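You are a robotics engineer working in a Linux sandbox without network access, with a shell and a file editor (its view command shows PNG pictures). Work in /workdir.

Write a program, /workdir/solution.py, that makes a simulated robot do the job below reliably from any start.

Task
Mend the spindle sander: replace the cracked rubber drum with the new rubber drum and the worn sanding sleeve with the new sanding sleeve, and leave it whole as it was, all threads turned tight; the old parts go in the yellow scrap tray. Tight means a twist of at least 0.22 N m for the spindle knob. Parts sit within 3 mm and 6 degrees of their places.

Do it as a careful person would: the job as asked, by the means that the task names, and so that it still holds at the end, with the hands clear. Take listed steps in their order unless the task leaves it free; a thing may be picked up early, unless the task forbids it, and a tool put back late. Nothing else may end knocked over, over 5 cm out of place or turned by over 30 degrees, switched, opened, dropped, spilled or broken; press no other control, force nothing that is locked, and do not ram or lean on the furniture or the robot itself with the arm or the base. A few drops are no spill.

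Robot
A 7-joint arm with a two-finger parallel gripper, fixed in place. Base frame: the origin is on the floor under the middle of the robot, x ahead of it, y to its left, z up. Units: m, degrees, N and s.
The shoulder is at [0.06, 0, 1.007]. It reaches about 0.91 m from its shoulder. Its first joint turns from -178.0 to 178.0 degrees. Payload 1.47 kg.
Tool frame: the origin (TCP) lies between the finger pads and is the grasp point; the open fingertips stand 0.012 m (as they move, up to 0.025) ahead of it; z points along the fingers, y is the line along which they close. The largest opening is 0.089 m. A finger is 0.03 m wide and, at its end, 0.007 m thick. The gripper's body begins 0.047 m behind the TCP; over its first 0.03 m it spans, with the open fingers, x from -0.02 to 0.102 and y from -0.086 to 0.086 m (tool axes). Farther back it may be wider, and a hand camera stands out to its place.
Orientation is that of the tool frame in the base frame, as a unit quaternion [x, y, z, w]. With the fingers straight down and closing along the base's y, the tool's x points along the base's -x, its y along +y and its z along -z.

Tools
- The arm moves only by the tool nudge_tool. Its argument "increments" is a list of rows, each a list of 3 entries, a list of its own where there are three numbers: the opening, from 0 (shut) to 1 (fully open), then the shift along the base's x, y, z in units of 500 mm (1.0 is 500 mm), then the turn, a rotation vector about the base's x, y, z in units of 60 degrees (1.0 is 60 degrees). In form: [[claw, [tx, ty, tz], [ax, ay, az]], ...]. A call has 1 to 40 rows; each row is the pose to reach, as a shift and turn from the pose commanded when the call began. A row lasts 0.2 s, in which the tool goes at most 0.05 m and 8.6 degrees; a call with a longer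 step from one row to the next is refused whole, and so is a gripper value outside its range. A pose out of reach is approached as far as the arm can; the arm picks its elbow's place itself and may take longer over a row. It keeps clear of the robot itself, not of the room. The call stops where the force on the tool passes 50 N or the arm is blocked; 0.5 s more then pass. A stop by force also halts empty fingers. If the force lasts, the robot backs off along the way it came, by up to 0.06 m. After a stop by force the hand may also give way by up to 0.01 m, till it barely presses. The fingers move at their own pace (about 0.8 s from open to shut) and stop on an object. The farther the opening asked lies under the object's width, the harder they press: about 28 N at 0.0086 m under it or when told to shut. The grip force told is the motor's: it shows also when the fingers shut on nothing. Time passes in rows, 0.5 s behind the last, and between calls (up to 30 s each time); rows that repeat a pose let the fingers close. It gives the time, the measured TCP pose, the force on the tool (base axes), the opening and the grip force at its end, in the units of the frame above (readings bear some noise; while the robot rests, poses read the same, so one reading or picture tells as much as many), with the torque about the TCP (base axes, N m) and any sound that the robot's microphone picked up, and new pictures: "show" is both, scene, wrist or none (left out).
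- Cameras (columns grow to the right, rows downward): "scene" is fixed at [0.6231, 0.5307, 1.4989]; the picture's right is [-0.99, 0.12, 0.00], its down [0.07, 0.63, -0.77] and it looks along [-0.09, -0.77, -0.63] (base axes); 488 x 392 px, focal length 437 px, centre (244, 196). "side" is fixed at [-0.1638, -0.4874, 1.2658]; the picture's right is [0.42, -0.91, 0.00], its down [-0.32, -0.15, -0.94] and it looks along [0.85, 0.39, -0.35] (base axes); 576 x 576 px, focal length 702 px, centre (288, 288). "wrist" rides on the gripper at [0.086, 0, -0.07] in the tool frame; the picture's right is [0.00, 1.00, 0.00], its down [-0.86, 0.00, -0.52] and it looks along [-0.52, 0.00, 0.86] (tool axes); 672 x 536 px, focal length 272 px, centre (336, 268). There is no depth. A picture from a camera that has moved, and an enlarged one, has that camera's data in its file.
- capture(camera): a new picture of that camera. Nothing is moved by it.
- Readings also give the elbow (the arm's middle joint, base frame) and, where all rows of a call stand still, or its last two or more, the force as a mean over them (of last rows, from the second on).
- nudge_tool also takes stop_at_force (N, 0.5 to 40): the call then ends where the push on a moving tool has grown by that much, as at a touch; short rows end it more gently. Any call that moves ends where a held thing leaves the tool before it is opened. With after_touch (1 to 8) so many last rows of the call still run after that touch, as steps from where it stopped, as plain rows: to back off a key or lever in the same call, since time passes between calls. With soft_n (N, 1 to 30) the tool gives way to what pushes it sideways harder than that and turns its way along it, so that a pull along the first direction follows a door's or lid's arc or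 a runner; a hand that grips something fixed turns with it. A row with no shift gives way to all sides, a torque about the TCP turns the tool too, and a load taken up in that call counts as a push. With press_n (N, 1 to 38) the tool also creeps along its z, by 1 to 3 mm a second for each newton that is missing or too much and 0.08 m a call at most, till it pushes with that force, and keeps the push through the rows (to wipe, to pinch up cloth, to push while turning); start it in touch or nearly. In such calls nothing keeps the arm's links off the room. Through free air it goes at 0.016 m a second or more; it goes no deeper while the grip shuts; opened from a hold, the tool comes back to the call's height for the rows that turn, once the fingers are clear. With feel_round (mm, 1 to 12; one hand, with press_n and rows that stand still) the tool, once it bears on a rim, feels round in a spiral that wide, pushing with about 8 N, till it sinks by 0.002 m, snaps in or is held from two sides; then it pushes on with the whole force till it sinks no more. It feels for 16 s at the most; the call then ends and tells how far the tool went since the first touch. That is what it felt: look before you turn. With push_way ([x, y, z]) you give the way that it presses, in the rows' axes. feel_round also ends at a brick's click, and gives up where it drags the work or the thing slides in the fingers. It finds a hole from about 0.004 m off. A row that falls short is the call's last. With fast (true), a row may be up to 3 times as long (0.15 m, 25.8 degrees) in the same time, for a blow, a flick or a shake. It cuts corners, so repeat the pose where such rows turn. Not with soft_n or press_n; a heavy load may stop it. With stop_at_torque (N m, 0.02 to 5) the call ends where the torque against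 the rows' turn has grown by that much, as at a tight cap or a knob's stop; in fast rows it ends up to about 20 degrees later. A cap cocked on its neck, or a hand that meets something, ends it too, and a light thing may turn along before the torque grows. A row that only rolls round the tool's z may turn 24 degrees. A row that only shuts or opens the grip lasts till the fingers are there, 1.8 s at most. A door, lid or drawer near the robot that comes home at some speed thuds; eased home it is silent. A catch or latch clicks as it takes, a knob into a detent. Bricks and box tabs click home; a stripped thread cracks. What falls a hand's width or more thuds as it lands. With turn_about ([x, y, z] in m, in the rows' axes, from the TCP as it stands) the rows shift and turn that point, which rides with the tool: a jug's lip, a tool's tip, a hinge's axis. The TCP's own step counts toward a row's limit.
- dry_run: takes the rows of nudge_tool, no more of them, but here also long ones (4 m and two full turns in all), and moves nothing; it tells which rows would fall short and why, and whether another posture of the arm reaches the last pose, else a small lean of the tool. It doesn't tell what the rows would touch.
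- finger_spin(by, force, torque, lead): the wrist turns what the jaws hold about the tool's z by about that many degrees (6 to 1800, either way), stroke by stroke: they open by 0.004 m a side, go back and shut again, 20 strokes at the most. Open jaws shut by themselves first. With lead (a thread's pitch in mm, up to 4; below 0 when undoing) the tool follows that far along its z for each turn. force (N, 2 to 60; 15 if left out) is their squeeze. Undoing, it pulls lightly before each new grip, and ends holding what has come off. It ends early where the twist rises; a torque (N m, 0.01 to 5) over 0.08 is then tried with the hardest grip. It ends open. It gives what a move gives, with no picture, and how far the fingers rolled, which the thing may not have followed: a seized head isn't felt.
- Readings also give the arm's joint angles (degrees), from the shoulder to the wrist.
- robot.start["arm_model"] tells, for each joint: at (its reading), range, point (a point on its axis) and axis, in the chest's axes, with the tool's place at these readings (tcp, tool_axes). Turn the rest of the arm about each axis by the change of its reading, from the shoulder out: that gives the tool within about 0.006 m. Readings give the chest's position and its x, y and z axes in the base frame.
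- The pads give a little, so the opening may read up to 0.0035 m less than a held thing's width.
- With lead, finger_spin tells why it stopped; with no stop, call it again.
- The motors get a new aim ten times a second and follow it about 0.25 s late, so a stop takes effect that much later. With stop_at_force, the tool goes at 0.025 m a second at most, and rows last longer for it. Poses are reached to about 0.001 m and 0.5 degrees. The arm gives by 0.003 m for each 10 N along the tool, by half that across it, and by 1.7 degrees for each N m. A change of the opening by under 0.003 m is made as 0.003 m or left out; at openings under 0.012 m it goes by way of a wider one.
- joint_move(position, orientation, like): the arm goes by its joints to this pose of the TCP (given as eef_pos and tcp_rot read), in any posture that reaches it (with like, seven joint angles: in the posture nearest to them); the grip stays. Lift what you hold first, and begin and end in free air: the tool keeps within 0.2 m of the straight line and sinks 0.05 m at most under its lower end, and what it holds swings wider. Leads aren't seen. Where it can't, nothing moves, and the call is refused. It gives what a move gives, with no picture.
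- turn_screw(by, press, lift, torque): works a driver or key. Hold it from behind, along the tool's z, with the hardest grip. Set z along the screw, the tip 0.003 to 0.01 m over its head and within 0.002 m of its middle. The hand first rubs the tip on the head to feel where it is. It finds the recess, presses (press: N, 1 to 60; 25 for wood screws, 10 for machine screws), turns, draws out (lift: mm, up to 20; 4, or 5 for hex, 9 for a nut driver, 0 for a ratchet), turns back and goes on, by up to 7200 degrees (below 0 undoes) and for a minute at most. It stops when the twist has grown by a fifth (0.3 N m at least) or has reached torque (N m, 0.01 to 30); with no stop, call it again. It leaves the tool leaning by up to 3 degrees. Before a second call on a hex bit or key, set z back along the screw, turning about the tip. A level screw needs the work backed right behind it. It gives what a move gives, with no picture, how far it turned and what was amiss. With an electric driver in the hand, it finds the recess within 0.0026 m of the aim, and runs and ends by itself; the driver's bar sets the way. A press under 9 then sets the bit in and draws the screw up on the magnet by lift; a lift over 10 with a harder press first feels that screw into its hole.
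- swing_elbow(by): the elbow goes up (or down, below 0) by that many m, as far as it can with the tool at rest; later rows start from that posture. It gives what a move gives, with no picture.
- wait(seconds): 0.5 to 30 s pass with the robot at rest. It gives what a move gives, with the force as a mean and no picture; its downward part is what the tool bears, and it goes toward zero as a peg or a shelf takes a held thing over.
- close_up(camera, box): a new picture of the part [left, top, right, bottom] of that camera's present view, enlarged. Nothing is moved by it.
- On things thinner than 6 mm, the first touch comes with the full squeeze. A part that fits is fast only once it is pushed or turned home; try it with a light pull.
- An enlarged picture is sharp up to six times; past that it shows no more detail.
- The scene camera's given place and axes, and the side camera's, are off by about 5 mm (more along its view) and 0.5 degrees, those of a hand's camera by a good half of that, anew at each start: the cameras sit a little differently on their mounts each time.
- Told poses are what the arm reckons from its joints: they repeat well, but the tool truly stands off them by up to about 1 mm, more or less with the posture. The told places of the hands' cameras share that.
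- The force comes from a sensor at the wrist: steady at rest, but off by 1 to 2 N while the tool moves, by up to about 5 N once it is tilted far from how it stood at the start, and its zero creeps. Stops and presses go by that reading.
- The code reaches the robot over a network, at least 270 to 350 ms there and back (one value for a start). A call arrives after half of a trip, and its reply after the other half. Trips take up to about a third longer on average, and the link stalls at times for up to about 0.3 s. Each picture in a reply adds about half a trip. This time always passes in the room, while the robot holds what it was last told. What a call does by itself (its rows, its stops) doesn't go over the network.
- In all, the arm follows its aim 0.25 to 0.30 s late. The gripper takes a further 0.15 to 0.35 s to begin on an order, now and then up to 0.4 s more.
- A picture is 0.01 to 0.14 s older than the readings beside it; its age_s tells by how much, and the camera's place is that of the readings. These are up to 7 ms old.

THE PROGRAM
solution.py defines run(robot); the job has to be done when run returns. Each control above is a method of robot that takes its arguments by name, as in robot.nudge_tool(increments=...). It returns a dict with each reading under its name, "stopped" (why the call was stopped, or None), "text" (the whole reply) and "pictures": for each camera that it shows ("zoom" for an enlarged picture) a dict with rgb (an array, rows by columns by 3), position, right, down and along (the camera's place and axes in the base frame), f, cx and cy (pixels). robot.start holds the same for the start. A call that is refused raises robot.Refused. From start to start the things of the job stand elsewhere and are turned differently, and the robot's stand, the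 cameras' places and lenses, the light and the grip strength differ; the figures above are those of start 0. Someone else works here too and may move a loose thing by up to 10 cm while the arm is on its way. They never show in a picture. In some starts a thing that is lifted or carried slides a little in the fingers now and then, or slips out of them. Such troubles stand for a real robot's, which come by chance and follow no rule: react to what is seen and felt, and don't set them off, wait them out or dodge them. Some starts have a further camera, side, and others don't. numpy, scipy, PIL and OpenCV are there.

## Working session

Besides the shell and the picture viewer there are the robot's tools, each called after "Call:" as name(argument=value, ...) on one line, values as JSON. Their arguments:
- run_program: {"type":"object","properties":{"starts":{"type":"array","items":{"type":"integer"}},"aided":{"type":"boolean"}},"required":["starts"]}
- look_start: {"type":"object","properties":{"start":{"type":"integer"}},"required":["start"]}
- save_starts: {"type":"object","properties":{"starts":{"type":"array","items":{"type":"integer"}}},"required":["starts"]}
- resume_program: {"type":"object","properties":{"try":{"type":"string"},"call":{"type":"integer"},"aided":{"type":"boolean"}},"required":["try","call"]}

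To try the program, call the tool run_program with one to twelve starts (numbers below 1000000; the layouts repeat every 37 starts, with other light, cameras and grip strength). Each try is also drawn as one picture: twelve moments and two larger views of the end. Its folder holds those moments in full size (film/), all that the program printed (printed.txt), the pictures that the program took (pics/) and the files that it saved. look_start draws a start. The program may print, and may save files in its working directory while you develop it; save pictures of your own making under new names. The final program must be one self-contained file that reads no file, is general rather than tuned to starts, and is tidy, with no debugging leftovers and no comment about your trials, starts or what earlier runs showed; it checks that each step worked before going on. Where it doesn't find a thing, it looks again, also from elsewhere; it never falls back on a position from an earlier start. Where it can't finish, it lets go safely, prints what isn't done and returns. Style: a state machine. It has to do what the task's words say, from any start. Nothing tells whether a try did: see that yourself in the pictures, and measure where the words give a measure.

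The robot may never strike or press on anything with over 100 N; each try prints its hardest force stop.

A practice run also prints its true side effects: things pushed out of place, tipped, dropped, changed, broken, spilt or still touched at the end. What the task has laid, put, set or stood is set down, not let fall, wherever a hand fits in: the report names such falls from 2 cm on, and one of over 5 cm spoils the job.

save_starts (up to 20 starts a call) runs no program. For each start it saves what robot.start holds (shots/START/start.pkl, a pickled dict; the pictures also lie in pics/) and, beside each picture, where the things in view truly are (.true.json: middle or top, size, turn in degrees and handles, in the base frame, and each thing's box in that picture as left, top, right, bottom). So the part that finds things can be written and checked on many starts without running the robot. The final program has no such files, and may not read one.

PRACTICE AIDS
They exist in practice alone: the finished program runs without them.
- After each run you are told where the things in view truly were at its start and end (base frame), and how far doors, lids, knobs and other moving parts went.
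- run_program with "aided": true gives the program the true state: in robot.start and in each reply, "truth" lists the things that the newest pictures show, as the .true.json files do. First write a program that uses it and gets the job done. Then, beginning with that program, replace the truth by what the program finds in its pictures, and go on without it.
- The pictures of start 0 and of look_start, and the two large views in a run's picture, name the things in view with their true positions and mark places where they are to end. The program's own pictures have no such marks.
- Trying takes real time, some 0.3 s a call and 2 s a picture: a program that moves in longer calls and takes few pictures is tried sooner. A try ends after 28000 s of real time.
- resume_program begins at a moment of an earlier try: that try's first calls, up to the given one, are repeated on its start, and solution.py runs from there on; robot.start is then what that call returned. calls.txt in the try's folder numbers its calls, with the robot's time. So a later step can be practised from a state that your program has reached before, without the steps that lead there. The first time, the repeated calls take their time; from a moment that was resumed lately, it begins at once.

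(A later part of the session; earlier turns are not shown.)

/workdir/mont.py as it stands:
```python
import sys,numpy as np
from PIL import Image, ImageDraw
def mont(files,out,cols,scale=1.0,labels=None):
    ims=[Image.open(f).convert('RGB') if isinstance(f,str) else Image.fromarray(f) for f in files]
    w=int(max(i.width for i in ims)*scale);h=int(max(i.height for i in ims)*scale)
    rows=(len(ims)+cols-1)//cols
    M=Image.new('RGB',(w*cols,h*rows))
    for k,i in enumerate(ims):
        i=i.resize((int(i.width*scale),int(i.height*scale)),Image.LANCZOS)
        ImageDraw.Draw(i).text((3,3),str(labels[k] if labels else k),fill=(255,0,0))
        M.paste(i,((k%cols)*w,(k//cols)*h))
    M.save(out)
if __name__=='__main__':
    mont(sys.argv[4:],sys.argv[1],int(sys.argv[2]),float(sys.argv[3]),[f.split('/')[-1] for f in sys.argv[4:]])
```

View /workdir/v/sc.png

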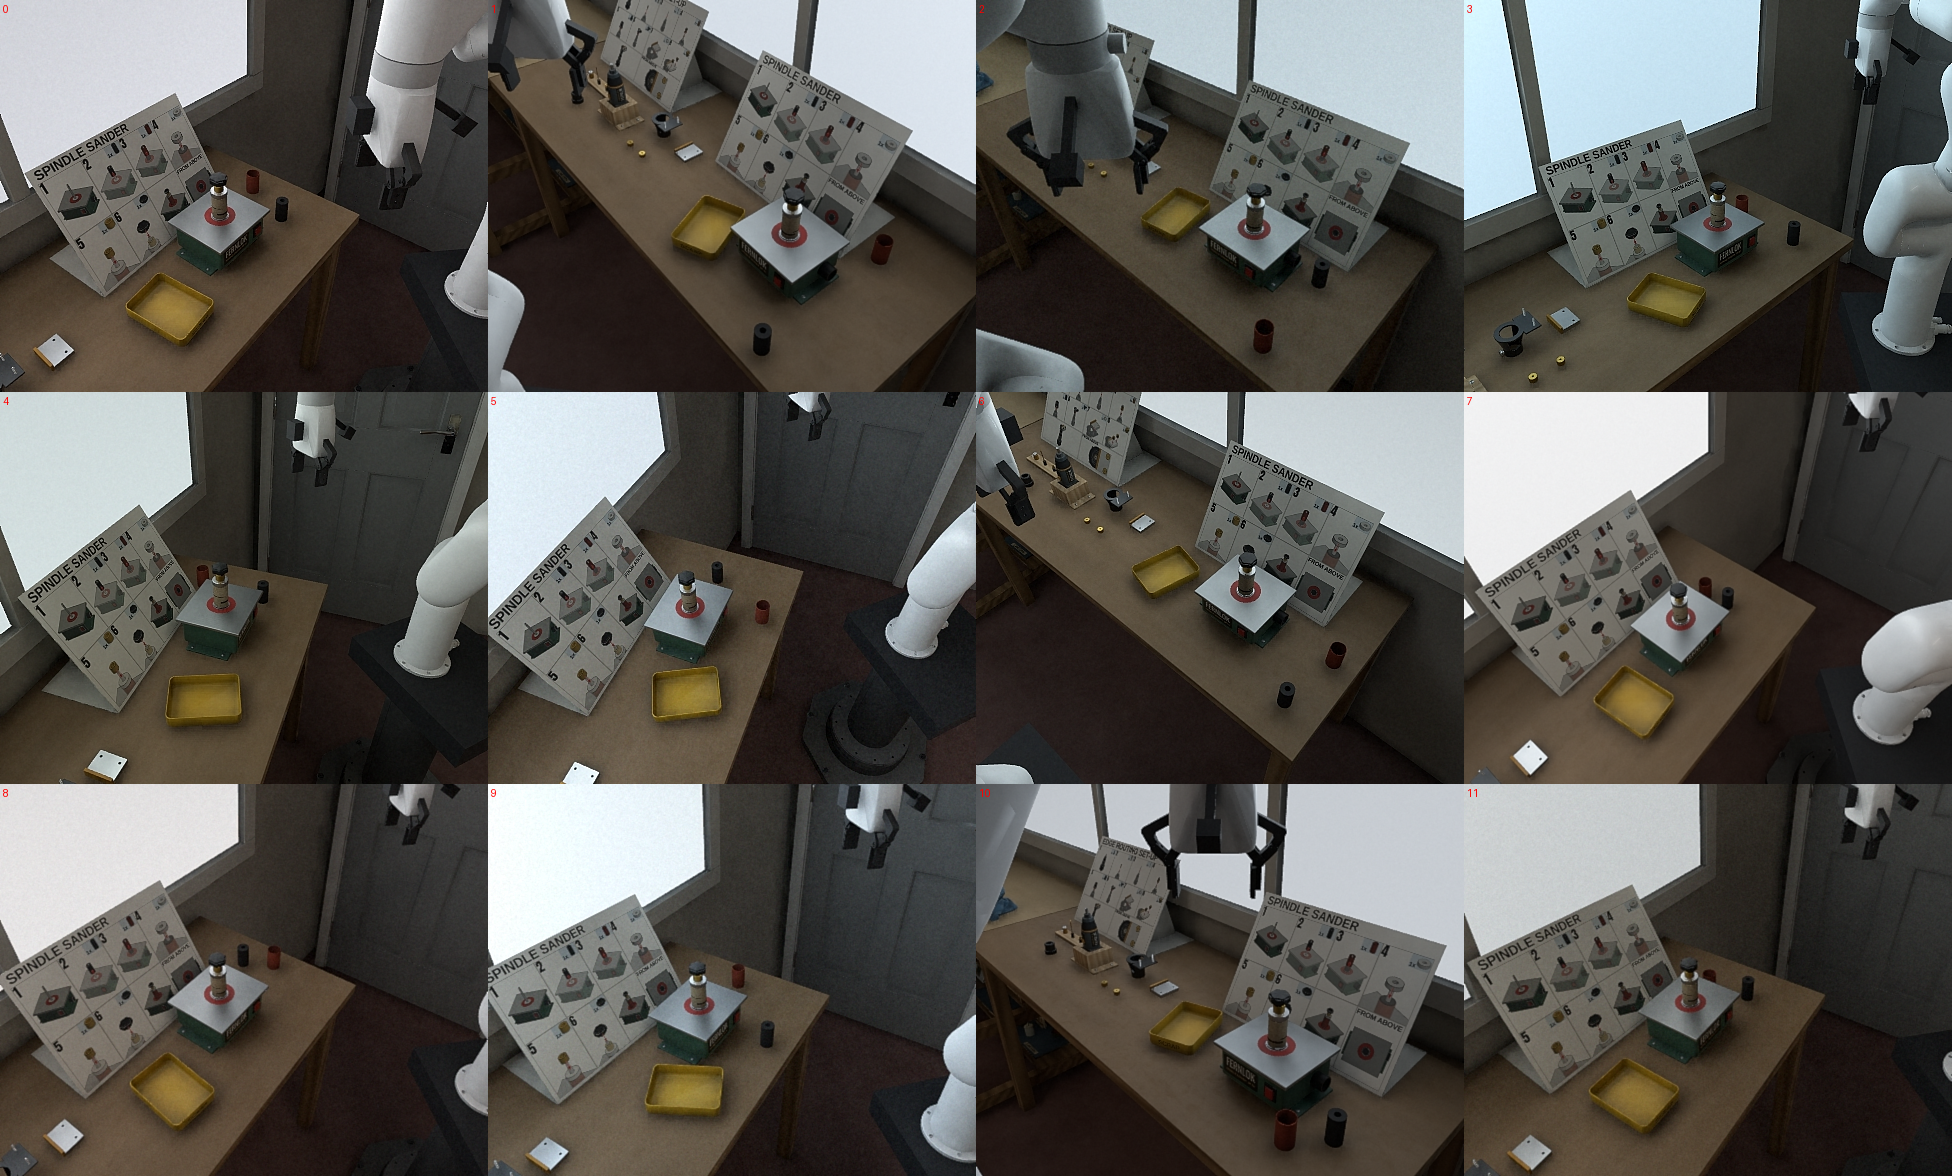

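View /workdir/v/wr.png

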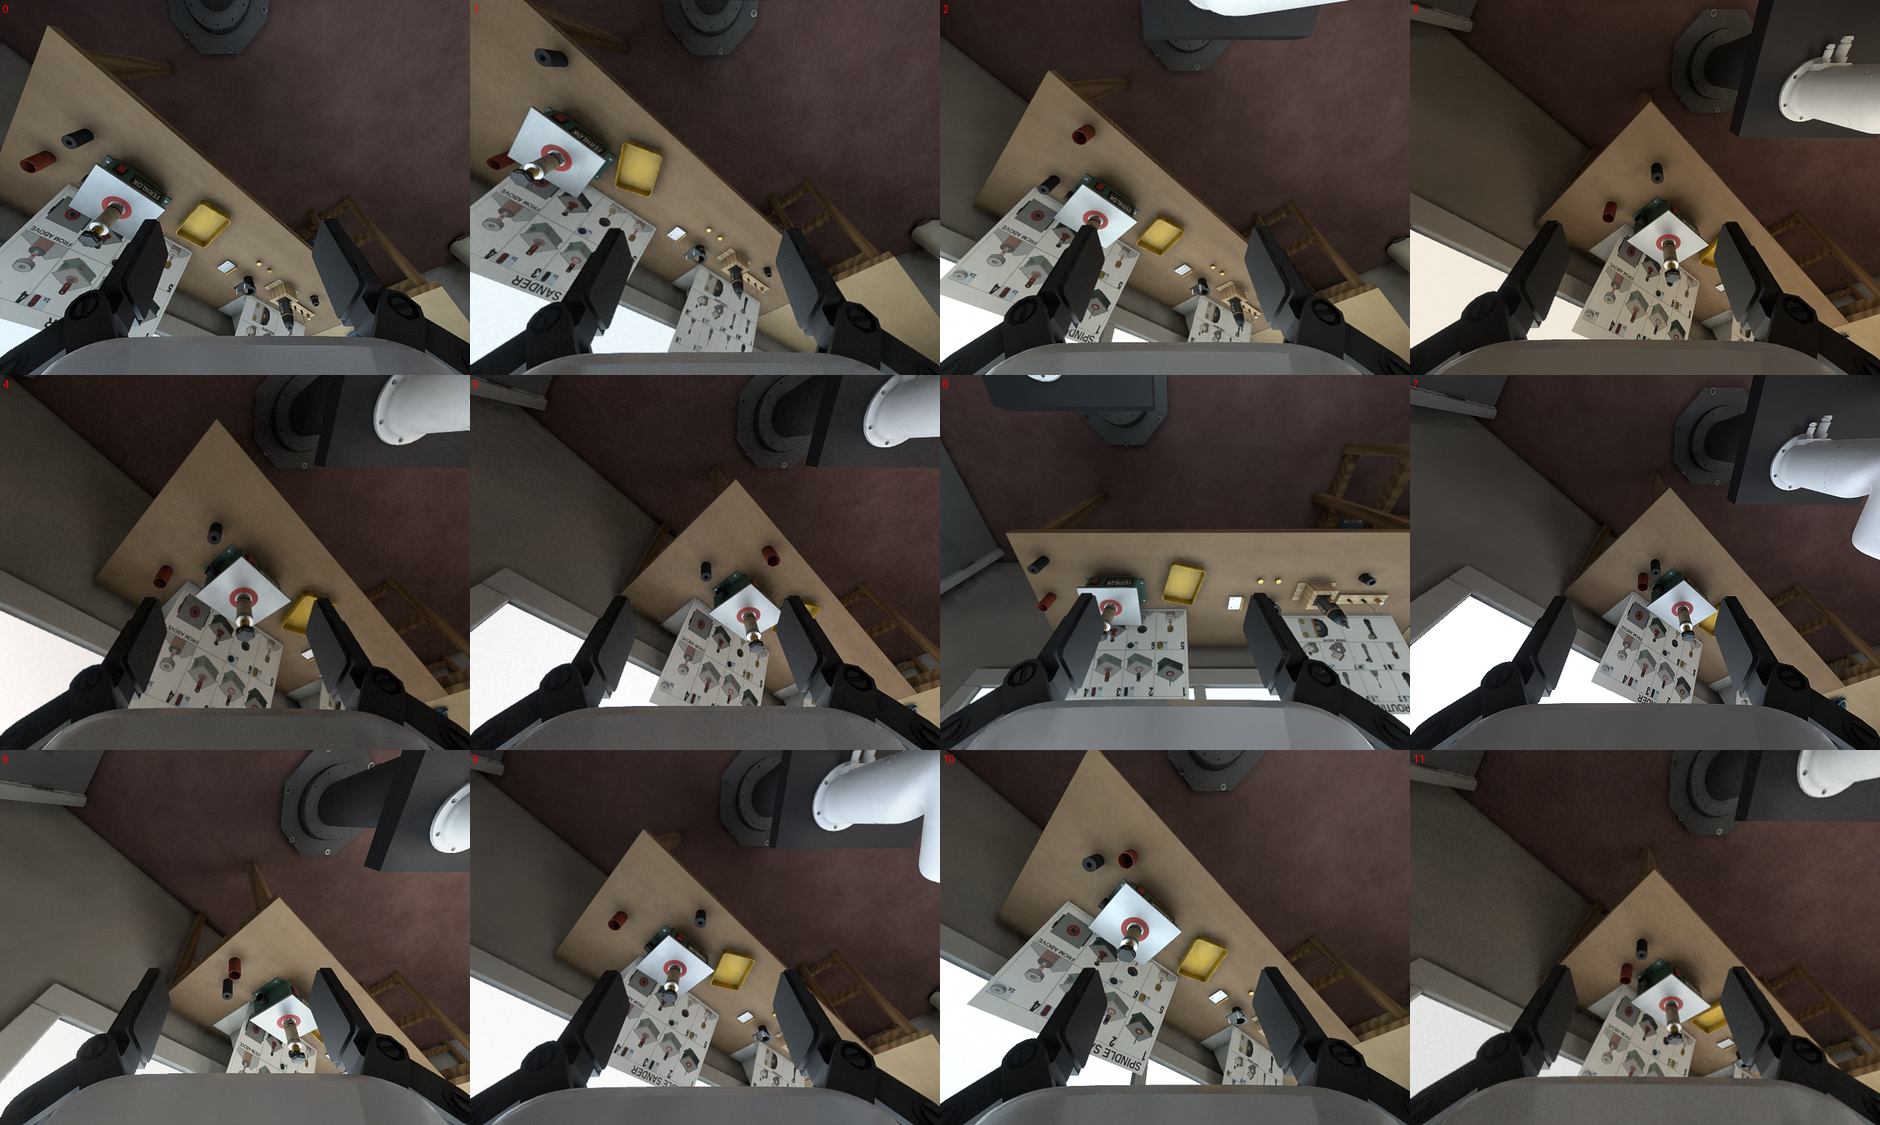

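View /workdir/v/a.png

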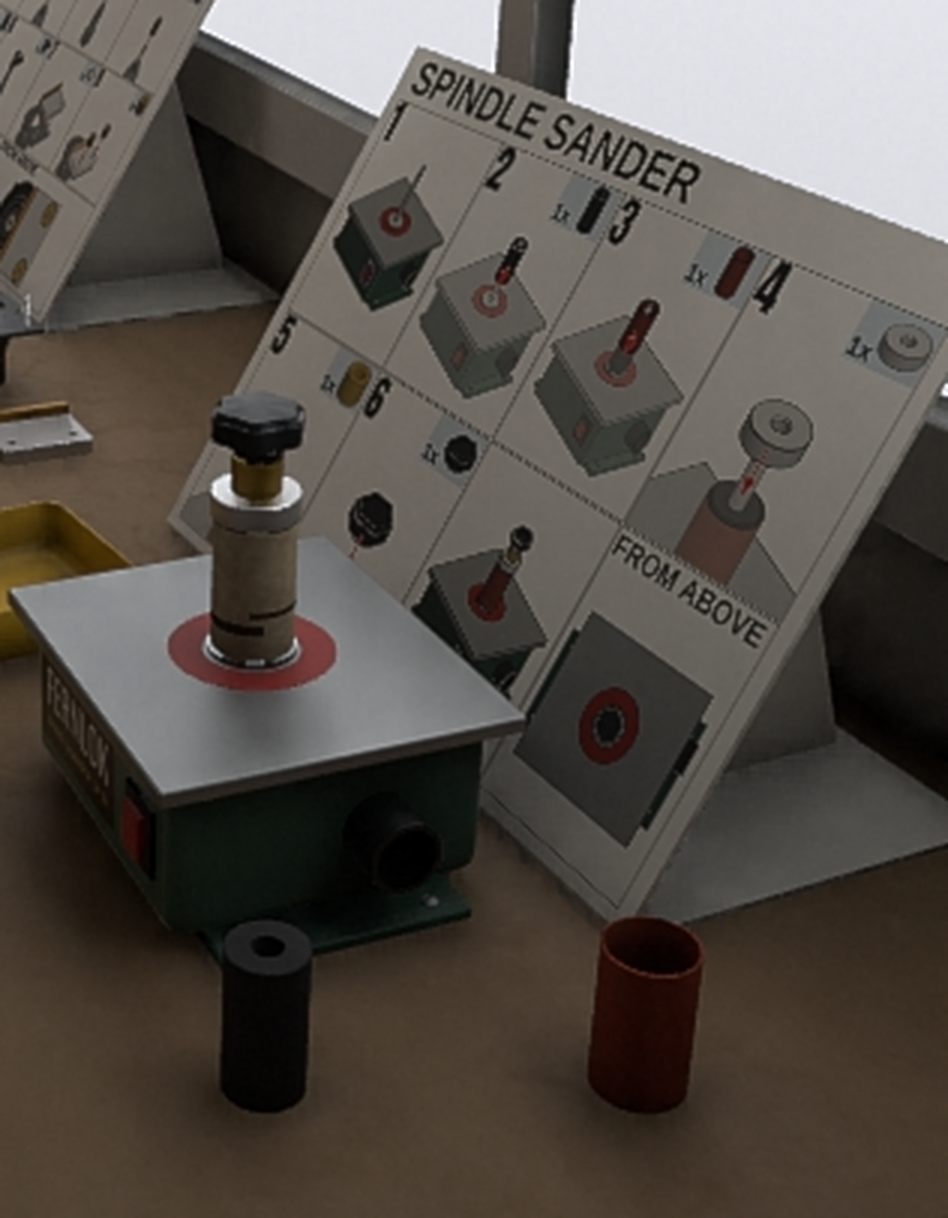

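```bash
cd /workdir; cat > base.py <<'E'
import numpy as np, pickle, time
from scipy.spatial.transform import Rotation as Rot

def down(yaw):
    """yaw: heading of tool x (camera side), degrees"""
    c,s=np.cos(np.radians(yaw)),np.sin(np.radians(yaw))
    return Rot.from_matrix(np.array([[c,s,0],[s,-c,0],[0,0,-1]]))

class A:
    def __init__(s,robot):
        s.r=robot; s.last=robot.start; s.claw=1.0; s.n=0
    def note(s,r,tag=''):
        if 'eef_pos' in r: s.last=r
        print(tag,'t',r.get('time_s'),r.get('eef_pos'),r.get('tcp_rot'),'F',r.get('contact_force'),'T',r.get('ft_torque'),'op',r.get('opening'),r.get('grip_force'),'J',r.get('joint angles'),'STOP',r.get('stopped'))
        return r
    @property
    def p(s): return np.array(s.last['eef_pos'])
    @property
    def R(s): return Rot.from_quat(s.last['tcp_rot'])
    def move(s,p=None,R=None,claw=None,step=0.04,hold=0,tag='move',**kw):
        if claw is not None: s.claw=claw
        d=np.zeros(3) if p is None else np.array(p)-s.p
        w=np.zeros(3) if R is None else (R*s.R.inv()).as_rotvec(degrees=True)
        n=max(1,int(np.ceil(max(np.linalg.norm(d)/step,np.linalg.norm(w)/8))))
        rows=[[s.claw,list(d*k/n/0.5),list(w*k/n/60)] for k in range(1,n+1)]
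        rows+=[rows[-1]]*hold
        return s.note(s.r.nudge_tool(increments=rows,**kw),tag)
    def grip(s,w):
        s.claw=w/0.089
        return s.note(s.r.nudge_tool(increments=[[s.claw,[0,0,0],[0,0,0]]]),'grip')
    def save(s,r,name):
        pickle.dump(dict(r,pose=(s.last['eef_pos'],s.last['tcp_rot'],s.last['opening'])),open(name+'.pkl','wb'))
    def pic(s,name,cam='wrist'):
        r=s.r.capture(camera=cam); s.save(r,name); return r
    def zoom(s,name,box,cam='wrist'):
        r=s.r.close_up(camera=cam,box=box); s.save(r,name); return r
def truth(r,name):
    for t in r['truth'] if isinstance(r['truth'],list) else r['truth']['things']:
        if t['name']==name: return np.array(t.get('centre',t.get('top')))
E
cat base.py > solution.py; cat >> solution.py <<'E'
def run(robot):
    a=A(robot)
    print(robot.start['truth'])
    print([m for m in dir(robot) if not m.startswith('_')])
    k=truth(robot.start,'spindle knob')
    for i,yaw in enumerate([225,270,315]):
        a.move([k[0],k[1],1.02],down(yaw))
        r=a.pic(f'w{i}')
        if i==0: print(r['text']); print(r.keys())
    a.move([k[0],k[1],0.96],down(270))
    a.move([k[0],k[1],0.96],down(270))
    r=a.pic('w3')
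    r=a.zoom('z3',[236,160,436,360]); print(r['text']); print({k:(v.shape if k=='rgb' else v) for k,v in r['pictures']['zoom'].items()})
    r=a.zoom('z4',[280,220,392,310]); print(r['text']); print({k:(v.shape if k=='rgb' else v) for k,v in r['pictures']['zoom'].items()})
    r=a.zoom('z5',[296,290,396,410],'side'); print(r['text']); print({k:(v.shape if k=='rgb' else v) for k,v in r['pictures']['zoom'].items()})
    r=robot.wait(seconds=0.5); print(r['text'])
E
```

```text
(no output)
```

Call:
run_program(starts=[0], aided=true)

```text
start 0: the program ran to its end; ended at 12 s after 13 calls; force stops 0; side effects: none; picture: runs/003_start0/film.png
truly, at the start (base frame, m): new rubber drum middle [0.431, -0.288, 0.77], turned -67.0 degrees; new sanding sleeve middle [0.488, -0.411, 0.77], turned -141.0 degrees; top flange middle [0.59, -0.223, 0.892], turned -135.0 degrees; spindle spacer middle [0.59, -0.223, 0.906], turned -135.0 degrees; spindle knob middle [0.59, -0.223, 0.925], turned -135.0 degrees; worn sanding sleeve middle [0.59, -0.223, 0.857], turned -135.0 degrees; yellow scrap tray top [0.708, -0.027, 0.744], turned -129.0 degrees
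truly, at the end (base frame, m): new rubber drum middle [0.431, -0.288, 0.77], turned -67.0 degrees; new sanding sleeve middle [0.488, -0.411, 0.77], turned -141.0 degrees; top flange middle [0.59, -0.223, 0.892], turned -135.0 degrees; spindle spacer middle [0.59, -0.223, 0.906], turned -135.0 degrees; spindle knob middle [0.59, -0.223, 0.925], turned -135.0 degrees; worn sanding sleeve middle [0.59, -0.223, 0.857], turned -135.0 degrees; yellow scrap tray top [0.708, -0.027, 0.744], turned -129.0 degrees; scrap tray middle [0.708, -0.027, 0.755], turned -129.0 degrees; sander leaflet middle [0.778, -0.3, 0.873], turned -132.0 degrees
.0, 'tilt': 0, 'foot_top_z': [0.827, 0.886]}, {'name': 'yellow scrap tray', 'top': [0.708, -0.027, 0.744], 'size': [0.104, 0.144], 'yaw': -129.0}]
['Refused', 'start']
move t 2.4 [0.5251, -0.1286, 1.055] [-0.265, 0.964, 0.003, -0.001] F [-0.3, -0.4, -0.2] T [0.04, -0.04, 0.01] op 0.0889 0.0 J [121.5, -92.2, -39.5, 93.9, -88.3, 140.6, -175.5] STOP None
taken
dict_keys(['stopped', 'text', 'taken', 'truth', 'pictures'])
move t 4.1 [0.5248, -0.1286, 1.0561] [-0.265, 0.964, 0.001, -0.001] F [-0.2, -0.1, 0.2] T [0.02, -0.02, 0.01] op 0.0889 0.0 J [121.5, -92.0, -39.5, 93.9, -88.3, 140.6, -175.5] STOP None
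move t 5.7 [0.5248, -0.1286, 1.0561] [-0.265, 0.964, 0.001, -0.001] F [-0.3, -0.2, -0.1] T [0.03, -0.04, 0.0] op 0.0889 0.0 J [121.5, -92.0, -39.5, 93.9, -88.3, 140.6, -175.5] STOP None
move t 7.3 [0.5248, -0.1286, 1.0561] [-0.265, 0.964, 0.001, -0.001] F [-0.2, -0.2, 0.1] T [0.03, -0.02, 0.0] op 0.0889 0.0 J [121.5, -92.0, -39.5, 93.9, -88.3, 140.6, -175.5] STOP None
move t 8.4 [0.5248, -0.1287, 1.0561] [-0.265, 0.964, 0.001, -0.001] F [-0.2, -0.5, 0.0] T [0.07, -0.03, 0.0] op 0.0889 0.1 J [121.5, -92.0, -39.5, 93.9, -88.3, 140.6, -175.5] STOP None
2.68 times; it has an f, cx and cy of its own
{'position': array([ 0.45  , -0.1734,  1.1263]), 'right': array([-5.12e-01,  8.59e-01, -8.00e-04]), 'down': array([0.7364, 0.4394, 0.5145]), 'along': array([ 0.4422,  0.2629, -0.8575]), 'f': 730.4, 'cx': 336.0, 'cy': 289.4, 'age_s': 0.025, 'rgb': (536, 672, 3)}
5.96 times; it has an f, cx and cy of its own
{'position': array([ 0.45  , -0.1734,  1.1263]), 'right': array([-5.12e-01,  8.59e-01, -8.00e-04]), 'down': array([0.7364, 0.4394, 0.5145]), 'along': array([ 0.4422,  0.2629, -0.8575]), 'f': 1623.2, 'cx': 336.0, 'cy': 285.9, 'age_s': 0.043, 'rgb': (536, 672, 3)}
4.80 times; it has an f, cx and cy of its own
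{'position': array([-0.1638, -0.4874,  1.2658]), 'right': array([ 0.4177, -0.9086,  0.    ]), 'down': array([-0.3219, -0.148 , -0.9351]), 'along': array([ 0.8496,  0.3906, -0.3543]), 'f': 3371.1, 'cx': 9.6, 'cy': -9.6, 'age_s': 0.091, 'rgb': (576, 576, 3)}
time_s: 11.9
eef_pos: [0.5248, -0.1286, 1.0561]
tcp_rot: [-0.265, 0.964, 0.001, -0.001]
contact_force: [0.0, -0.1, -0.2]
mean force: [-0.13, -0.16, 0.03]
ft_torque: [0.02, 0.0, 0.0]
opening: 0.0889
grip_force: 0.2
joint angles: [121.5, -92.0, -39.5, 93.9, -88.3, 140.6, -175.5]
elbow: [0.2422, -0.2339, 1.037]
chest position: [-0.0001, -0.0001, 1.0069]
chest axes: [[1.0, 0.0, 0.0], [0.0, 1.0, 0.0], [0.0, 0.0, 1.0]]
```

```bash
cd /workdir; cat >> base.py <<'E'
def wrap(a): return (a+180)%360-180
def jmove(a,p,yaw):
    h=np.degrees(np.arctan2(p[1],p[0]-0.06))
    return a.note(a.r.joint_move(position=list(map(float,p)),orientation=list(map(float,down(yaw).as_quat())),like=[float(h),10,0,80,0,90,float(wrap(h-yaw))]),'jmove')
E
cat base.py > solution.py; cat >> solution.py <<'E'
def run(robot):
    a=A(robot)
    k=truth(robot.start,'spindle knob')
    h=np.degrees(np.arctan2(k[1],k[0]-0.06))
    jmove(a,[k[0],k[1],1.15],h-110)
    r=a.pic('w0')
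    for i,yaw in enumerate([h-110,h,h+110]):
        a.move([k[0],k[1],1.06],down(yaw))
        r=a.pic(f'w{i+1}')
    a.move([k[0],k[1],0.96],down(h+110))
    a.move([k[0],k[1],0.96],down(h+110))
    r=a.pic('w4')
    r=a.zoom('z4',[236,160,436,360]); 
    r=a.zoom('z5',[296,290,396,410],'side')
E
```

```text
(no output)
```

Call:
run_program(starts=[0], aided=true)

```text
start 0: the program ran to its end; ended at 21 s after 13 calls; force stops 0; side effects: none; picture: runs/004_start0/film.png
truly, at the start (base frame, m): new rubber drum middle [0.431, -0.288, 0.77], turned -67.0 degrees; new sanding sleeve middle [0.488, -0.411, 0.77], turned -141.0 degrees; top flange middle [0.59, -0.223, 0.892], turned -135.0 degrees; spindle spacer middle [0.59, -0.223, 0.906], turned -135.0 degrees; spindle knob middle [0.59, -0.223, 0.925], turned -135.0 degrees; worn sanding sleeve middle [0.59, -0.223, 0.857], turned -135.0 degrees; yellow scrap tray top [0.708, -0.027, 0.744], turned -129.0 degrees
truly, at the end (base frame, m): new rubber drum middle [0.431, -0.288, 0.77], turned -67.0 degrees; new sanding sleeve middle [0.488, -0.411, 0.77], turned -141.0 degrees; top flange middle [0.59, -0.223, 0.892], turned -135.0 degrees; spindle spacer middle [0.59, -0.223, 0.906], turned -135.0 degrees; spindle knob middle [0.59, -0.223, 0.925], turned -135.0 degrees; worn sanding sleeve middle [0.59, -0.223, 0.857], turned -135.0 degrees; yellow scrap tray top [0.708, -0.027, 0.744], turned -129.0 degrees; sander leaflet middle [0.778, -0.3, 0.873], turned -132.0 degrees; scrap tray middle [0.708, -0.027, 0.755], turned -129.0 degrees
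jmove t 5.8 [0.5898, -0.2233, 1.1507] [-0.399, 0.917, 0.001, 0.002] F [-0.1, -0.1, 0.4] T [0.01, -0.01, -0.01] op 0.0889 0.0 J [-19.2, 28.3, -6.9, 48.0, 3.6, 103.8, 108.5] STOP None
move t 7.7 [0.5902, -0.2224, 1.06] [-0.399, 0.917, -0.002, -0.001] F [-0.1, 0.1, 0.3] T [-0.02, -0.02, -0.01] op 0.0889 0.0 J [-20.2, 20.1, -3.2, 75.7, 0.8, 84.1, 109.6] STOP None
move t 11.9 [0.5898, -0.223, 1.0589] [0.981, -0.195, 0.002, 0.001] F [0.1, 0.0, -0.1] T [0.0, 0.01, 0.0] op 0.0889 0.1 J [-29.3, 20.1, 8.4, 76.1, -3.0, 83.8, 1.5] STOP None
move t 16.3 [0.5903, -0.2239, 1.0604] [0.723, 0.691, -0.001, 0.001] F [-0.2, 0.0, 0.2] T [-0.01, -0.02, -0.01] op 0.0889 0.0 J [-38.4, 21.3, 20.6, 75.3, -7.4, 84.6, -105.8] STOP None
move t 18.3 [0.59, -0.2217, 0.9601] [0.724, 0.69, -0.001, 0.001] F [-0.3, -0.2, 0.0] T [0.03, -0.05, 0.0] op 0.0889 0.1 J [-41.8, 21.9, 23.2, 91.4, -9.2, 68.5, -104.0] STOP None
move t 19.4 [0.5903, -0.2232, 0.9601] [0.727, 0.687, 0.0, 0.001] F [0.0, -0.4, -0.3] T [0.06, 0.01, 0.0] op 0.0889 0.1 J [-41.8, 22.1, 23.0, 91.2, -9.2, 68.5, -103.6] STOP None
```

```bash
cd /workdir; ls runs/004_start0 runs/004_start0/pics; ls *.pkl; cat runs/004_start0/calls.txt | cut -c1-200; python3 mont.py v/a.png 3 0.9 $(ls runs/004_start0/pics/*.png | grep -v 000_ | tail -6)
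```

```text
runs/004_start0:
calls.txt
film
film.png
pics
printed.txt
solution.py
w0.pkl
w1.pkl
w2.pkl
w3.pkl
w4.pkl
z4.pkl
z5.pkl

runs/004_start0/pics:
000_scene.json
000_scene.png
000_side.json
000_side.png
000_wrist.json
000_wrist.png
003_wrist.json
003_wrist.png
005_wrist.json
005_wrist.png
008_wrist.json
008_wrist.png
010_wrist.json
010_wrist.png
014_wrist.json
014_wrist.png
015_zoom.json
015_zoom.png
016_zoom.json
016_zoom.png
1 5.8 s joint_move
2 6.1 s capture
3 7.7 s nudge_tool
4 8.1 s capture
5 11.9 s nudge_tool
6 12.3 s capture
7 16.3 s nudge_tool
8 16.7 s capture
9 18.3 s nudge_tool
10 19.4 s nudge_tool
11 19.7 s capture
12 20.3 s close_up
13 20.8 s close_upls: cannot access '*.pkl': No such file or directory
```

View /workdir/v/a.png

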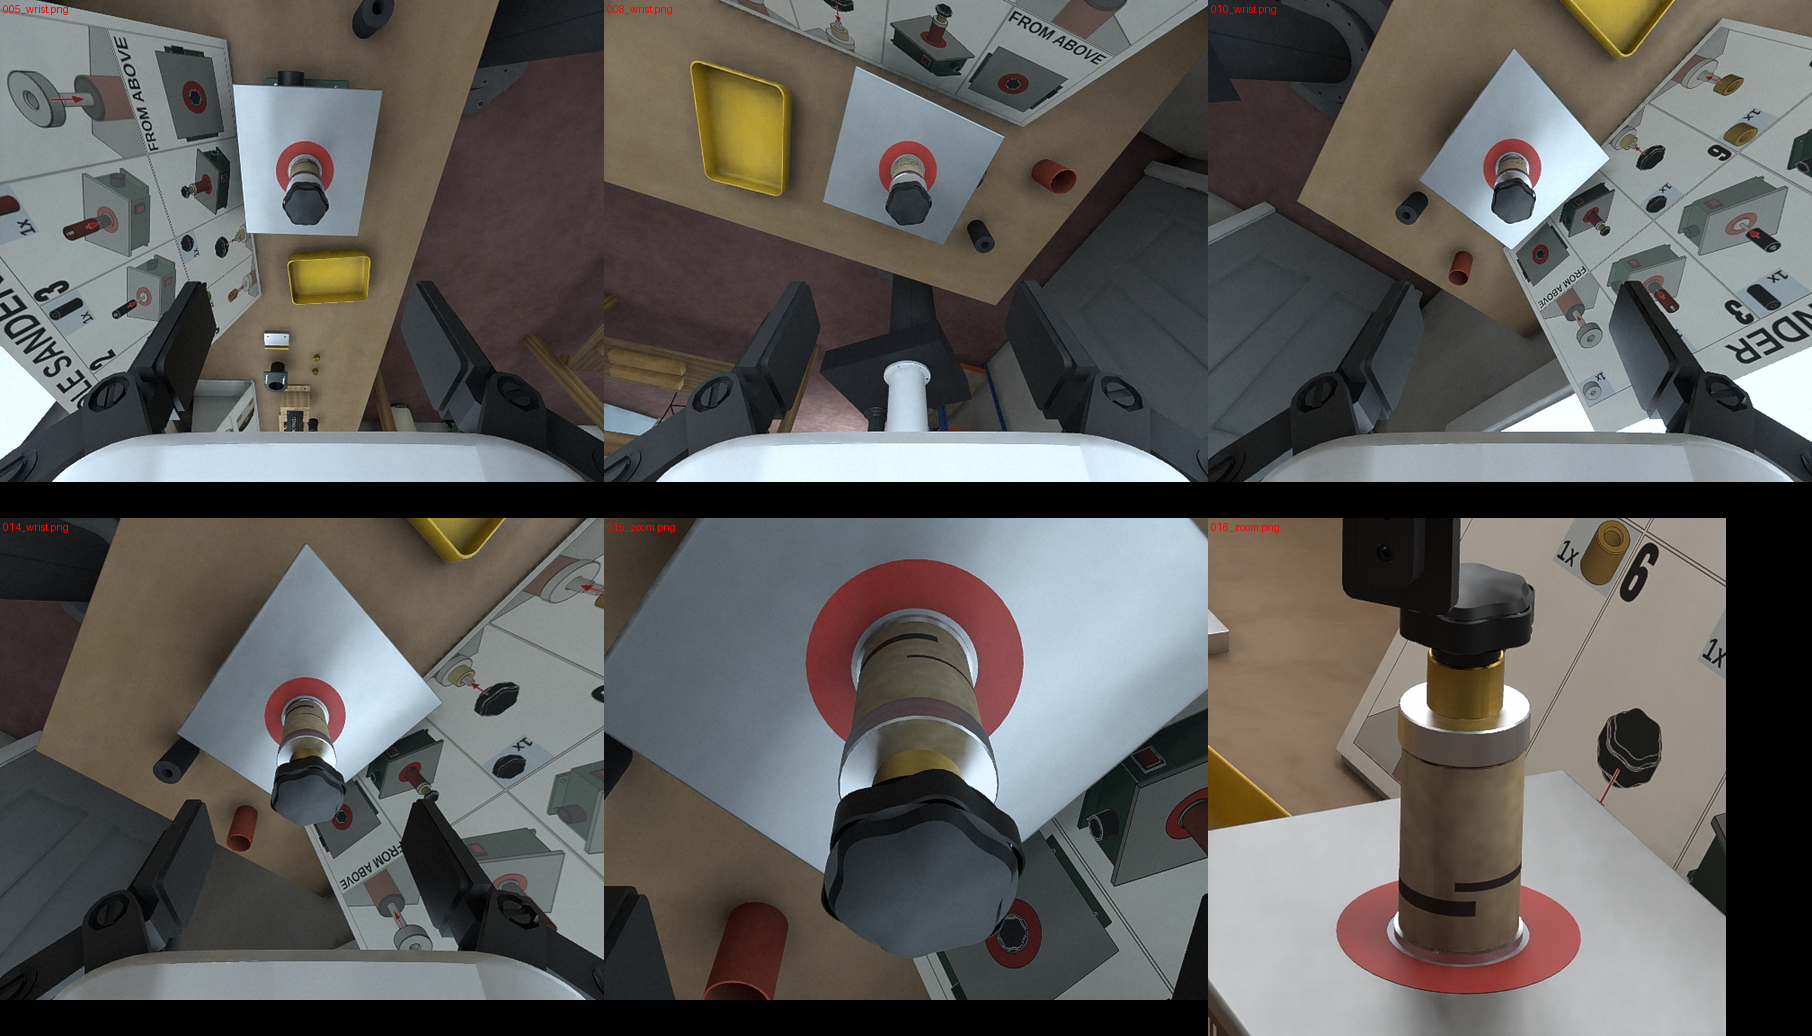

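```bash
cd /workdir; cat >> base.py <<'E'
def tip(w): return 0.012+np.sqrt(0.055**2-(0.035465-(0.089-w)/2)**2)-0.042039
def ptruth(r):
    for t in r.get('truth',[]): print('    ',{k:v for k,v in t.items() if k not in('box','size')})
E
cat base.py > solution.py; cat >> solution.py <<'E'
def run(robot):
    a=A(robot)
    k=truth(robot.start,'spindle knob')
    h=np.degrees(np.arctan2(k[1],k[0]-0.06))
    Y=down(h-90)
    jmove(a,[k[0],k[1],1.1],h-90)
    a.move([k[0],k[1],0.98],Y,claw=0.7)
    a.move([k[0],k[1],0.98],Y)
    a.move([k[0],k[1],0.944],Y,step=0.01)
    a.move([k[0],k[1],0.944],Y)
    a.zoom('z0',[206,200,466,410])
    a.grip(0.02)
    a.zoom('z1',[206,200,466,410])
    a.zoom('z2',[296,270,396,390],'side')
    for i in range(3):
        r=robot.finger_spin(by=-720,force=30,torque=1.0,lead=-1.5); a.note(r); print(r['text'])
        r=a.zoom(f'z3{i}',[296,270,396,390],'side'); ptruth(r)
        if a.last['grip_force']>3: break
E
```

```text
(no output)
```

Call:
run_program(starts=[0], aided=true)

```text
start 0: the program ran to its end; ended at 202 s after 15 calls; force stops 0; side effects: none; picture: runs/005_start0/film.png
truly, at the start (base frame, m): new rubber drum middle [0.431, -0.288, 0.77], turned -67.0 degrees; new sanding sleeve middle [0.488, -0.411, 0.77], turned -141.0 degrees; top flange middle [0.59, -0.223, 0.892], turned -135.0 degrees; spindle spacer middle [0.59, -0.223, 0.906], turned -135.0 degrees; spindle knob middle [0.59, -0.223, 0.925], turned -135.0 degrees; worn sanding sleeve middle [0.59, -0.223, 0.857], turned -135.0 degrees; yellow scrap tray top [0.708, -0.027, 0.744], turned -129.0 degrees
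truly, at the end (base frame, m): new rubber drum middle [0.431, -0.288, 0.77], turned -67.0 degrees; new sanding sleeve middle [0.488, -0.411, 0.77], turned -141.0 degrees; top flange middle [0.59, -0.223, 0.892], turned -135.0 degrees; spindle spacer middle [0.59, -0.223, 0.906], turned -135.0 degrees; spindle knob middle [0.59, -0.223, 0.932], turned -135.0 degrees; worn sanding sleeve middle [0.59, -0.223, 0.857], turned -135.0 degrees; yellow scrap tray top [0.708, -0.027, 0.744], turned -129.0 degrees; sander leaflet middle [0.778, -0.3, 0.873], turned -132.0 degrees; scrap tray middle [0.708, -0.027, 0.755], turned -129.0 degrees
: 0, 'foot_top_z': [0.74, 0.799]}
     {'name': 'top flange', 'centre': [0.59, -0.223, 0.892], 'yaw': -135.0, 'tilt': 0, 'foot_top_z': [0.887, 0.898]}
     {'name': 'spindle spacer', 'centre': [0.59, -0.223, 0.906], 'yaw': -135.0, 'tilt': 0, 'foot_top_z': [0.898, 0.914]}
     {'name': 'spindle knob', 'centre': [0.59, -0.223, 0.93], 'yaw': -137.0, 'tilt': 0, 'foot_top_z': [0.919, 0.941]}
     {'name': 'worn sanding sleeve', 'centre': [0.59, -0.223, 0.857], 'yaw': -135.0, 'tilt': 0, 'foot_top_z': [0.827, 0.886]}
     {'name': 'yellow scrap tray', 'top': [0.708, -0.027, 0.744], 'yaw': -129.0}
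     {'name': 'sander leaflet', 'centre': [0.778, -0.3, 0.873], 'yaw': -132.0, 'tilt': 0, 'foot_top_z': [0.74, 1.005]}
     {'name': 'scrap tray', 'centre': [0.708, -0.027, 0.755], 'yaw': -129.0, 'tilt': 0, 'foot_top_z': [0.74, 0.77]}
 t 201.3 [0.5905, -0.2232, 0.9528] [0.862, 0.508, -0.008, -0.007] F [-0.4, 0.0, -0.1] T [0.01, -0.04, -0.01] op 0.056 0.0 J [-25.2, 21.9, 3.0, 90.5, -1.5, 68.8, -82.8] STOP None
time_s: 201.3
eef_pos: [0.5905, -0.2232, 0.9528]
tcp_rot: [0.862, 0.508, -0.008, -0.007]
contact_force: [-0.4, 0.0, -0.1]
mean force: [-0.26, -0.03, -0.13]
ft_torque: [0.01, -0.04, -0.01]
opening: 0.056
grip_force: 0.0
joint angles: [-25.2, 21.9, 3.0, 90.5, -1.5, 68.8, -82.8]
elbow: [0.204, -0.0651, 1.259]
chest position: [-0.0001, -0.0001, 1.0069]
chest axes: [[1.0, 0.0, 0.0], [0.0, 1.0, 0.0], [0.0, 0.0, 1.0]]
fingers rolled: -720.0
strokes: 5
     {'name': 'new rubber drum', 'centre': [0.431, -0.288, 0.77], 'yaw': -67.0, 'tilt': 0, 'foot_top_z': [0.74, 0.8]}
     {'name': 'new sanding sleeve', 'centre': [0.488, -0.411, 0.77], 'yaw': -141.0, 'tilt': 0, 'foot_top_z': [0.74, 0.799]}
     {'name': 'top flange', 'centre': [0.59, -0.223, 0.892], 'yaw': -135.0, 'tilt': 0, 'foot_top_z': [0.887, 0.898]}
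     {'name': 'spindle spacer', 'centre': [0.59, -0.223, 0.906], 'yaw': -135.0, 'tilt': 0, 'foot_top_z': [0.898, 0.914]}
     {'name': 'spindle knob', 'centre': [0.59, -0.223, 0.932], 'yaw': -135.0, 'tilt': 0, 'foot_top_z': [0.921, 0.943]}
     {'name': 'worn sanding sleeve', 'centre': [0.59, -0.223, 0.857], 'yaw': -135.0, 'tilt': 0, 'foot_top_z': [0.827, 0.886]}
     {'name': 'yellow scrap tray', 'top': [0.708, -0.027, 0.744], 'yaw': -129.0}
     {'name': 'sander leaflet', 'centre': [0.778, -0.3, 0.873], 'yaw': -132.0, 'tilt': 0, 'foot_top_z': [0.74, 1.005]}
     {'name': 'scrap tray', 'centre': [0.708, -0.027, 0.755], 'yaw': -129.0, 'tilt': 0, 'foot_top_z': [0.74, 0.77]}
```

```bash
cd /workdir; grep -v -E "new |flange|spacer|worn|tray|leaflet|chest|elbow|joint angles|eef_pos|tcp_rot|contact_force|time_s|ft_torque" runs/005_start0/printed.txt | cut -c1-220; python3 mont.py v/a.png 3 0.8 $(ls runs/005_start0/pics/*.png | grep -v 000_ | tail -6)
```

```text
jmove t 5.4 [0.5902, -0.223, 1.0997] [-0.551, 0.834, 0.001, -0.001] F [-0.1, -0.2, -0.2] T [0.02, -0.02, 0.0] op 0.0889 0.0 J [-22.2, 22.4, -0.9, 65.7, 0.3, 92.1, 90.2] STOP None
move t 6.9 [0.5902, -0.2231, 0.9816] [-0.553, 0.833, 0.0, 0.0] F [-0.2, -0.3, 0.2] T [0.04, -0.03, 0.0] op 0.0619 0.0 J [-21.5, 20.1, -1.6, 88.5, 0.5, 71.4, 89.6] STOP None
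move t 8.0 [0.5893, -0.2231, 0.9791] [-0.553, 0.833, 0.0, 0.0] F [0.0, -0.2, -0.2] T [0.03, 0.0, 0.0] op 0.0619 0.0 J [-21.5, 20.0, -1.6, 89.1, 0.5, 71.0, 89.6] STOP None
move t 9.6 [0.5903, -0.2227, 0.9433] [-0.556, 0.831, -0.001, 0.001] F [0.4, 0.1, -0.1] T [-0.01, 0.04, 0.0] op 0.0619 0.1 J [-21.3, 21.2, -1.8, 93.3, 0.8, 65.5, 89.1] STOP None
move t 10.7 [0.5901, -0.2226, 0.9436] [-0.553, 0.833, -0.001, 0.002] F [-0.3, -0.1, 0.2] T [0.01, -0.04, 0.0] op 0.0619 0.0 J [-21.3, 21.0, -1.8, 93.5, 0.8, 65.3, 89.5] STOP None
grip t 12.9 [0.5901, -0.2228, 0.9439] [-0.553, 0.833, -0.001, 0.002] F [0.3, -0.5, 0.0] T [0.01, -0.06, -0.02] op 0.0374 27.5 J [-21.3, 21.0, -1.8, 93.4, 0.8, 65.3, 89.5] STOP None
 t 69.2 [0.5903, -0.2229, 0.9469] [0.861, 0.508, -0.001, -0.007] F [0.0, -0.3, -0.2] T [0.05, 0.02, 0.0] op 0.0553 0.1 J [-35.9, 22.4, 15.6, 91.7, -5.9, 67.5, -80.1] STOP None
mean force: [-0.01, -0.21, -0.24]
opening: 0.0553
grip_force: 0.1
fingers rolled: -720.0
strokes: 5
     {'name': 'spindle knob', 'centre': [0.59, -0.223, 0.927], 'yaw': -140.0, 'tilt': 0, 'foot_top_z': [0.916, 0.938]}
 t 135.8 [0.5906, -0.2229, 0.9497] [0.861, 0.508, -0.003, -0.008] F [0.0, -0.1, -0.1] T [0.02, 0.03, -0.02] op 0.056 0.0 J [-27.9, 22.0, 6.1, 90.9, -2.1, 68.2, -82.6] STOP None
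mean force: [-0.18, 0.0, -0.24]
opening: 0.056
grip_force: 0.0
fingers rolled: -720.0
strokes: 5
     {'name': 'spindle knob', 'centre': [0.59, -0.223, 0.93], 'yaw': -137.0, 'tilt': 0, 'foot_top_z': [0.919, 0.941]}
 t 201.3 [0.5905, -0.2232, 0.9528] [0.862, 0.508, -0.008, -0.007] F [-0.4, 0.0, -0.1] T [0.01, -0.04, -0.01] op 0.056 0.0 J [-25.2, 21.9, 3.0, 90.5, -1.5, 68.8, -82.8] STOP None
mean force: [-0.26, -0.03, -0.13]
opening: 0.056
grip_force: 0.0
fingers rolled: -720.0
strokes: 5
     {'name': 'spindle knob', 'centre': [0.59, -0.223, 0.932], 'yaw': -135.0, 'tilt': 0, 'foot_top_z': [0.921, 0.943]}
```

View /workdir/v/a.png

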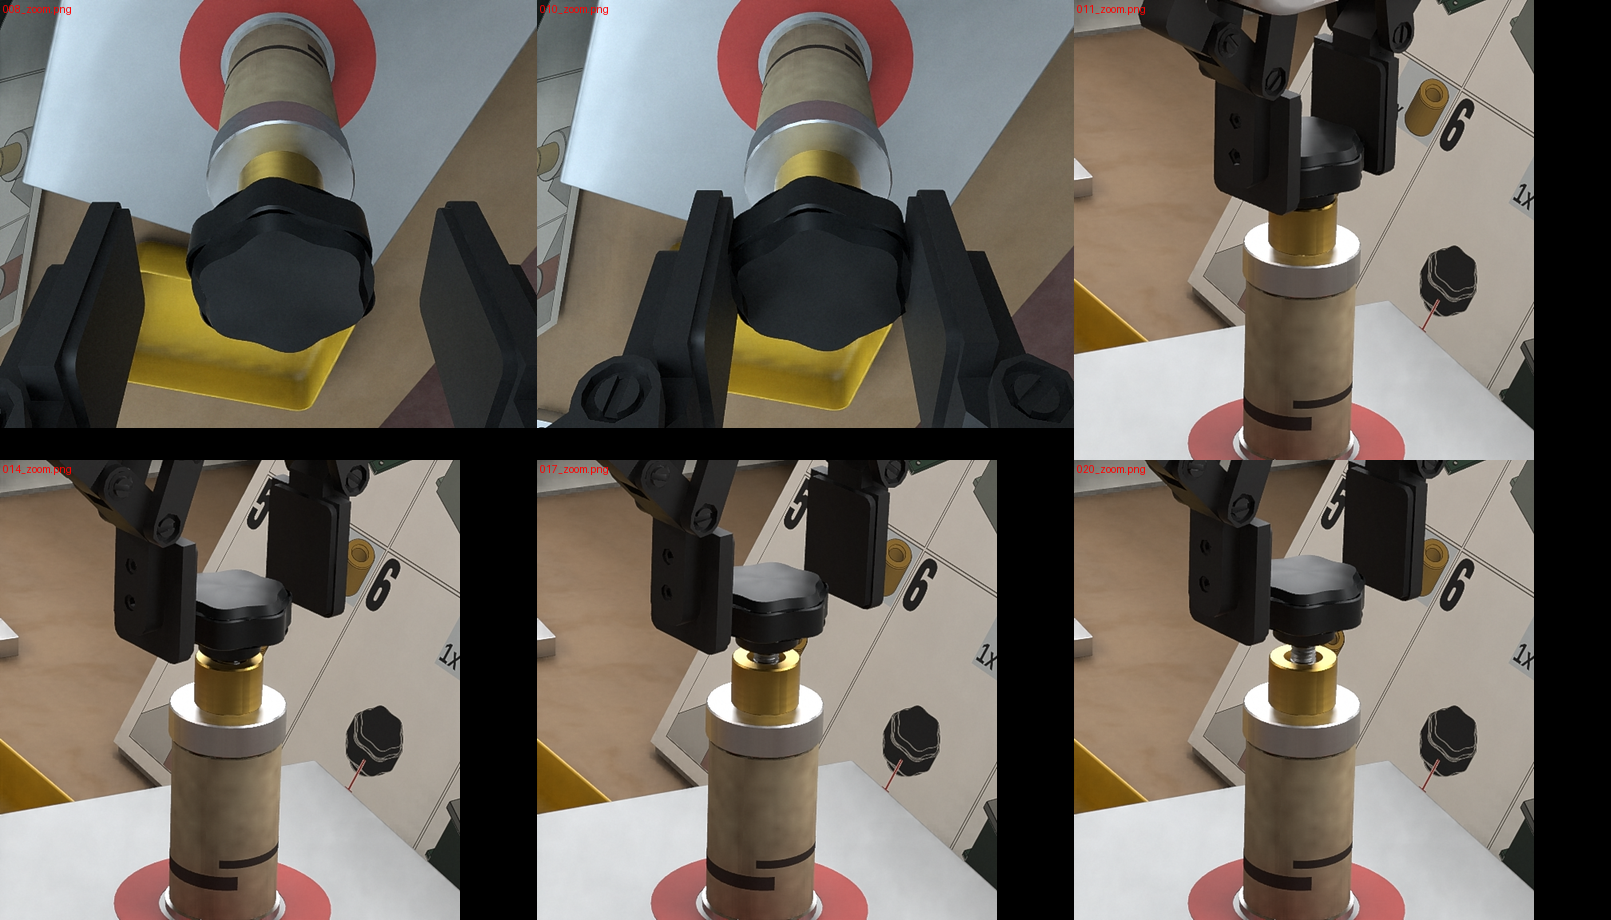

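```bash
cd /workdir; cat >> base.py <<'E'
def pt(r,*names):
    for t in r.get('truth',[]):
        if any(n in t['name'] for n in names): print('    ',t['name'],t.get('centre'),t.get('size'),t.get('yaw'),t.get('tilt'),t.get('foot_top_z'))
def extra(r):
    skip=('time_s','eef_pos','tcp_rot','contact_force','ft_torque','opening','grip_force','joint angles','elbow','chest','mean force')
    print('   >>',[l for l in r['text'].split('\n') if not l.startswith(skip)])
E
cat base.py > solution.py; cat >> solution.py <<'E'
def run(robot):
    a=A(robot)
    a.note(robot.wait(seconds=0.5))
    for i in range(4):
        r=robot.finger_spin(by=-720,force=30,torque=1.0,lead=-1.25); a.note(r); extra(r)
        r=a.zoom(f'z3{i}',[296,270,396,390],'side'); pt(r,'knob')
        if a.last['grip_force']>3: break
    a.claw=0.02/0.089
    p=a.p
    a.move(p+[0,0,0.03],step=0.005)
    r=a.zoom(f'z4',[296,270,396,390],'side'); pt(r,'knob')
    a.zoom('z5',[206,160,466,370])
E
```

```text
(no output)
```

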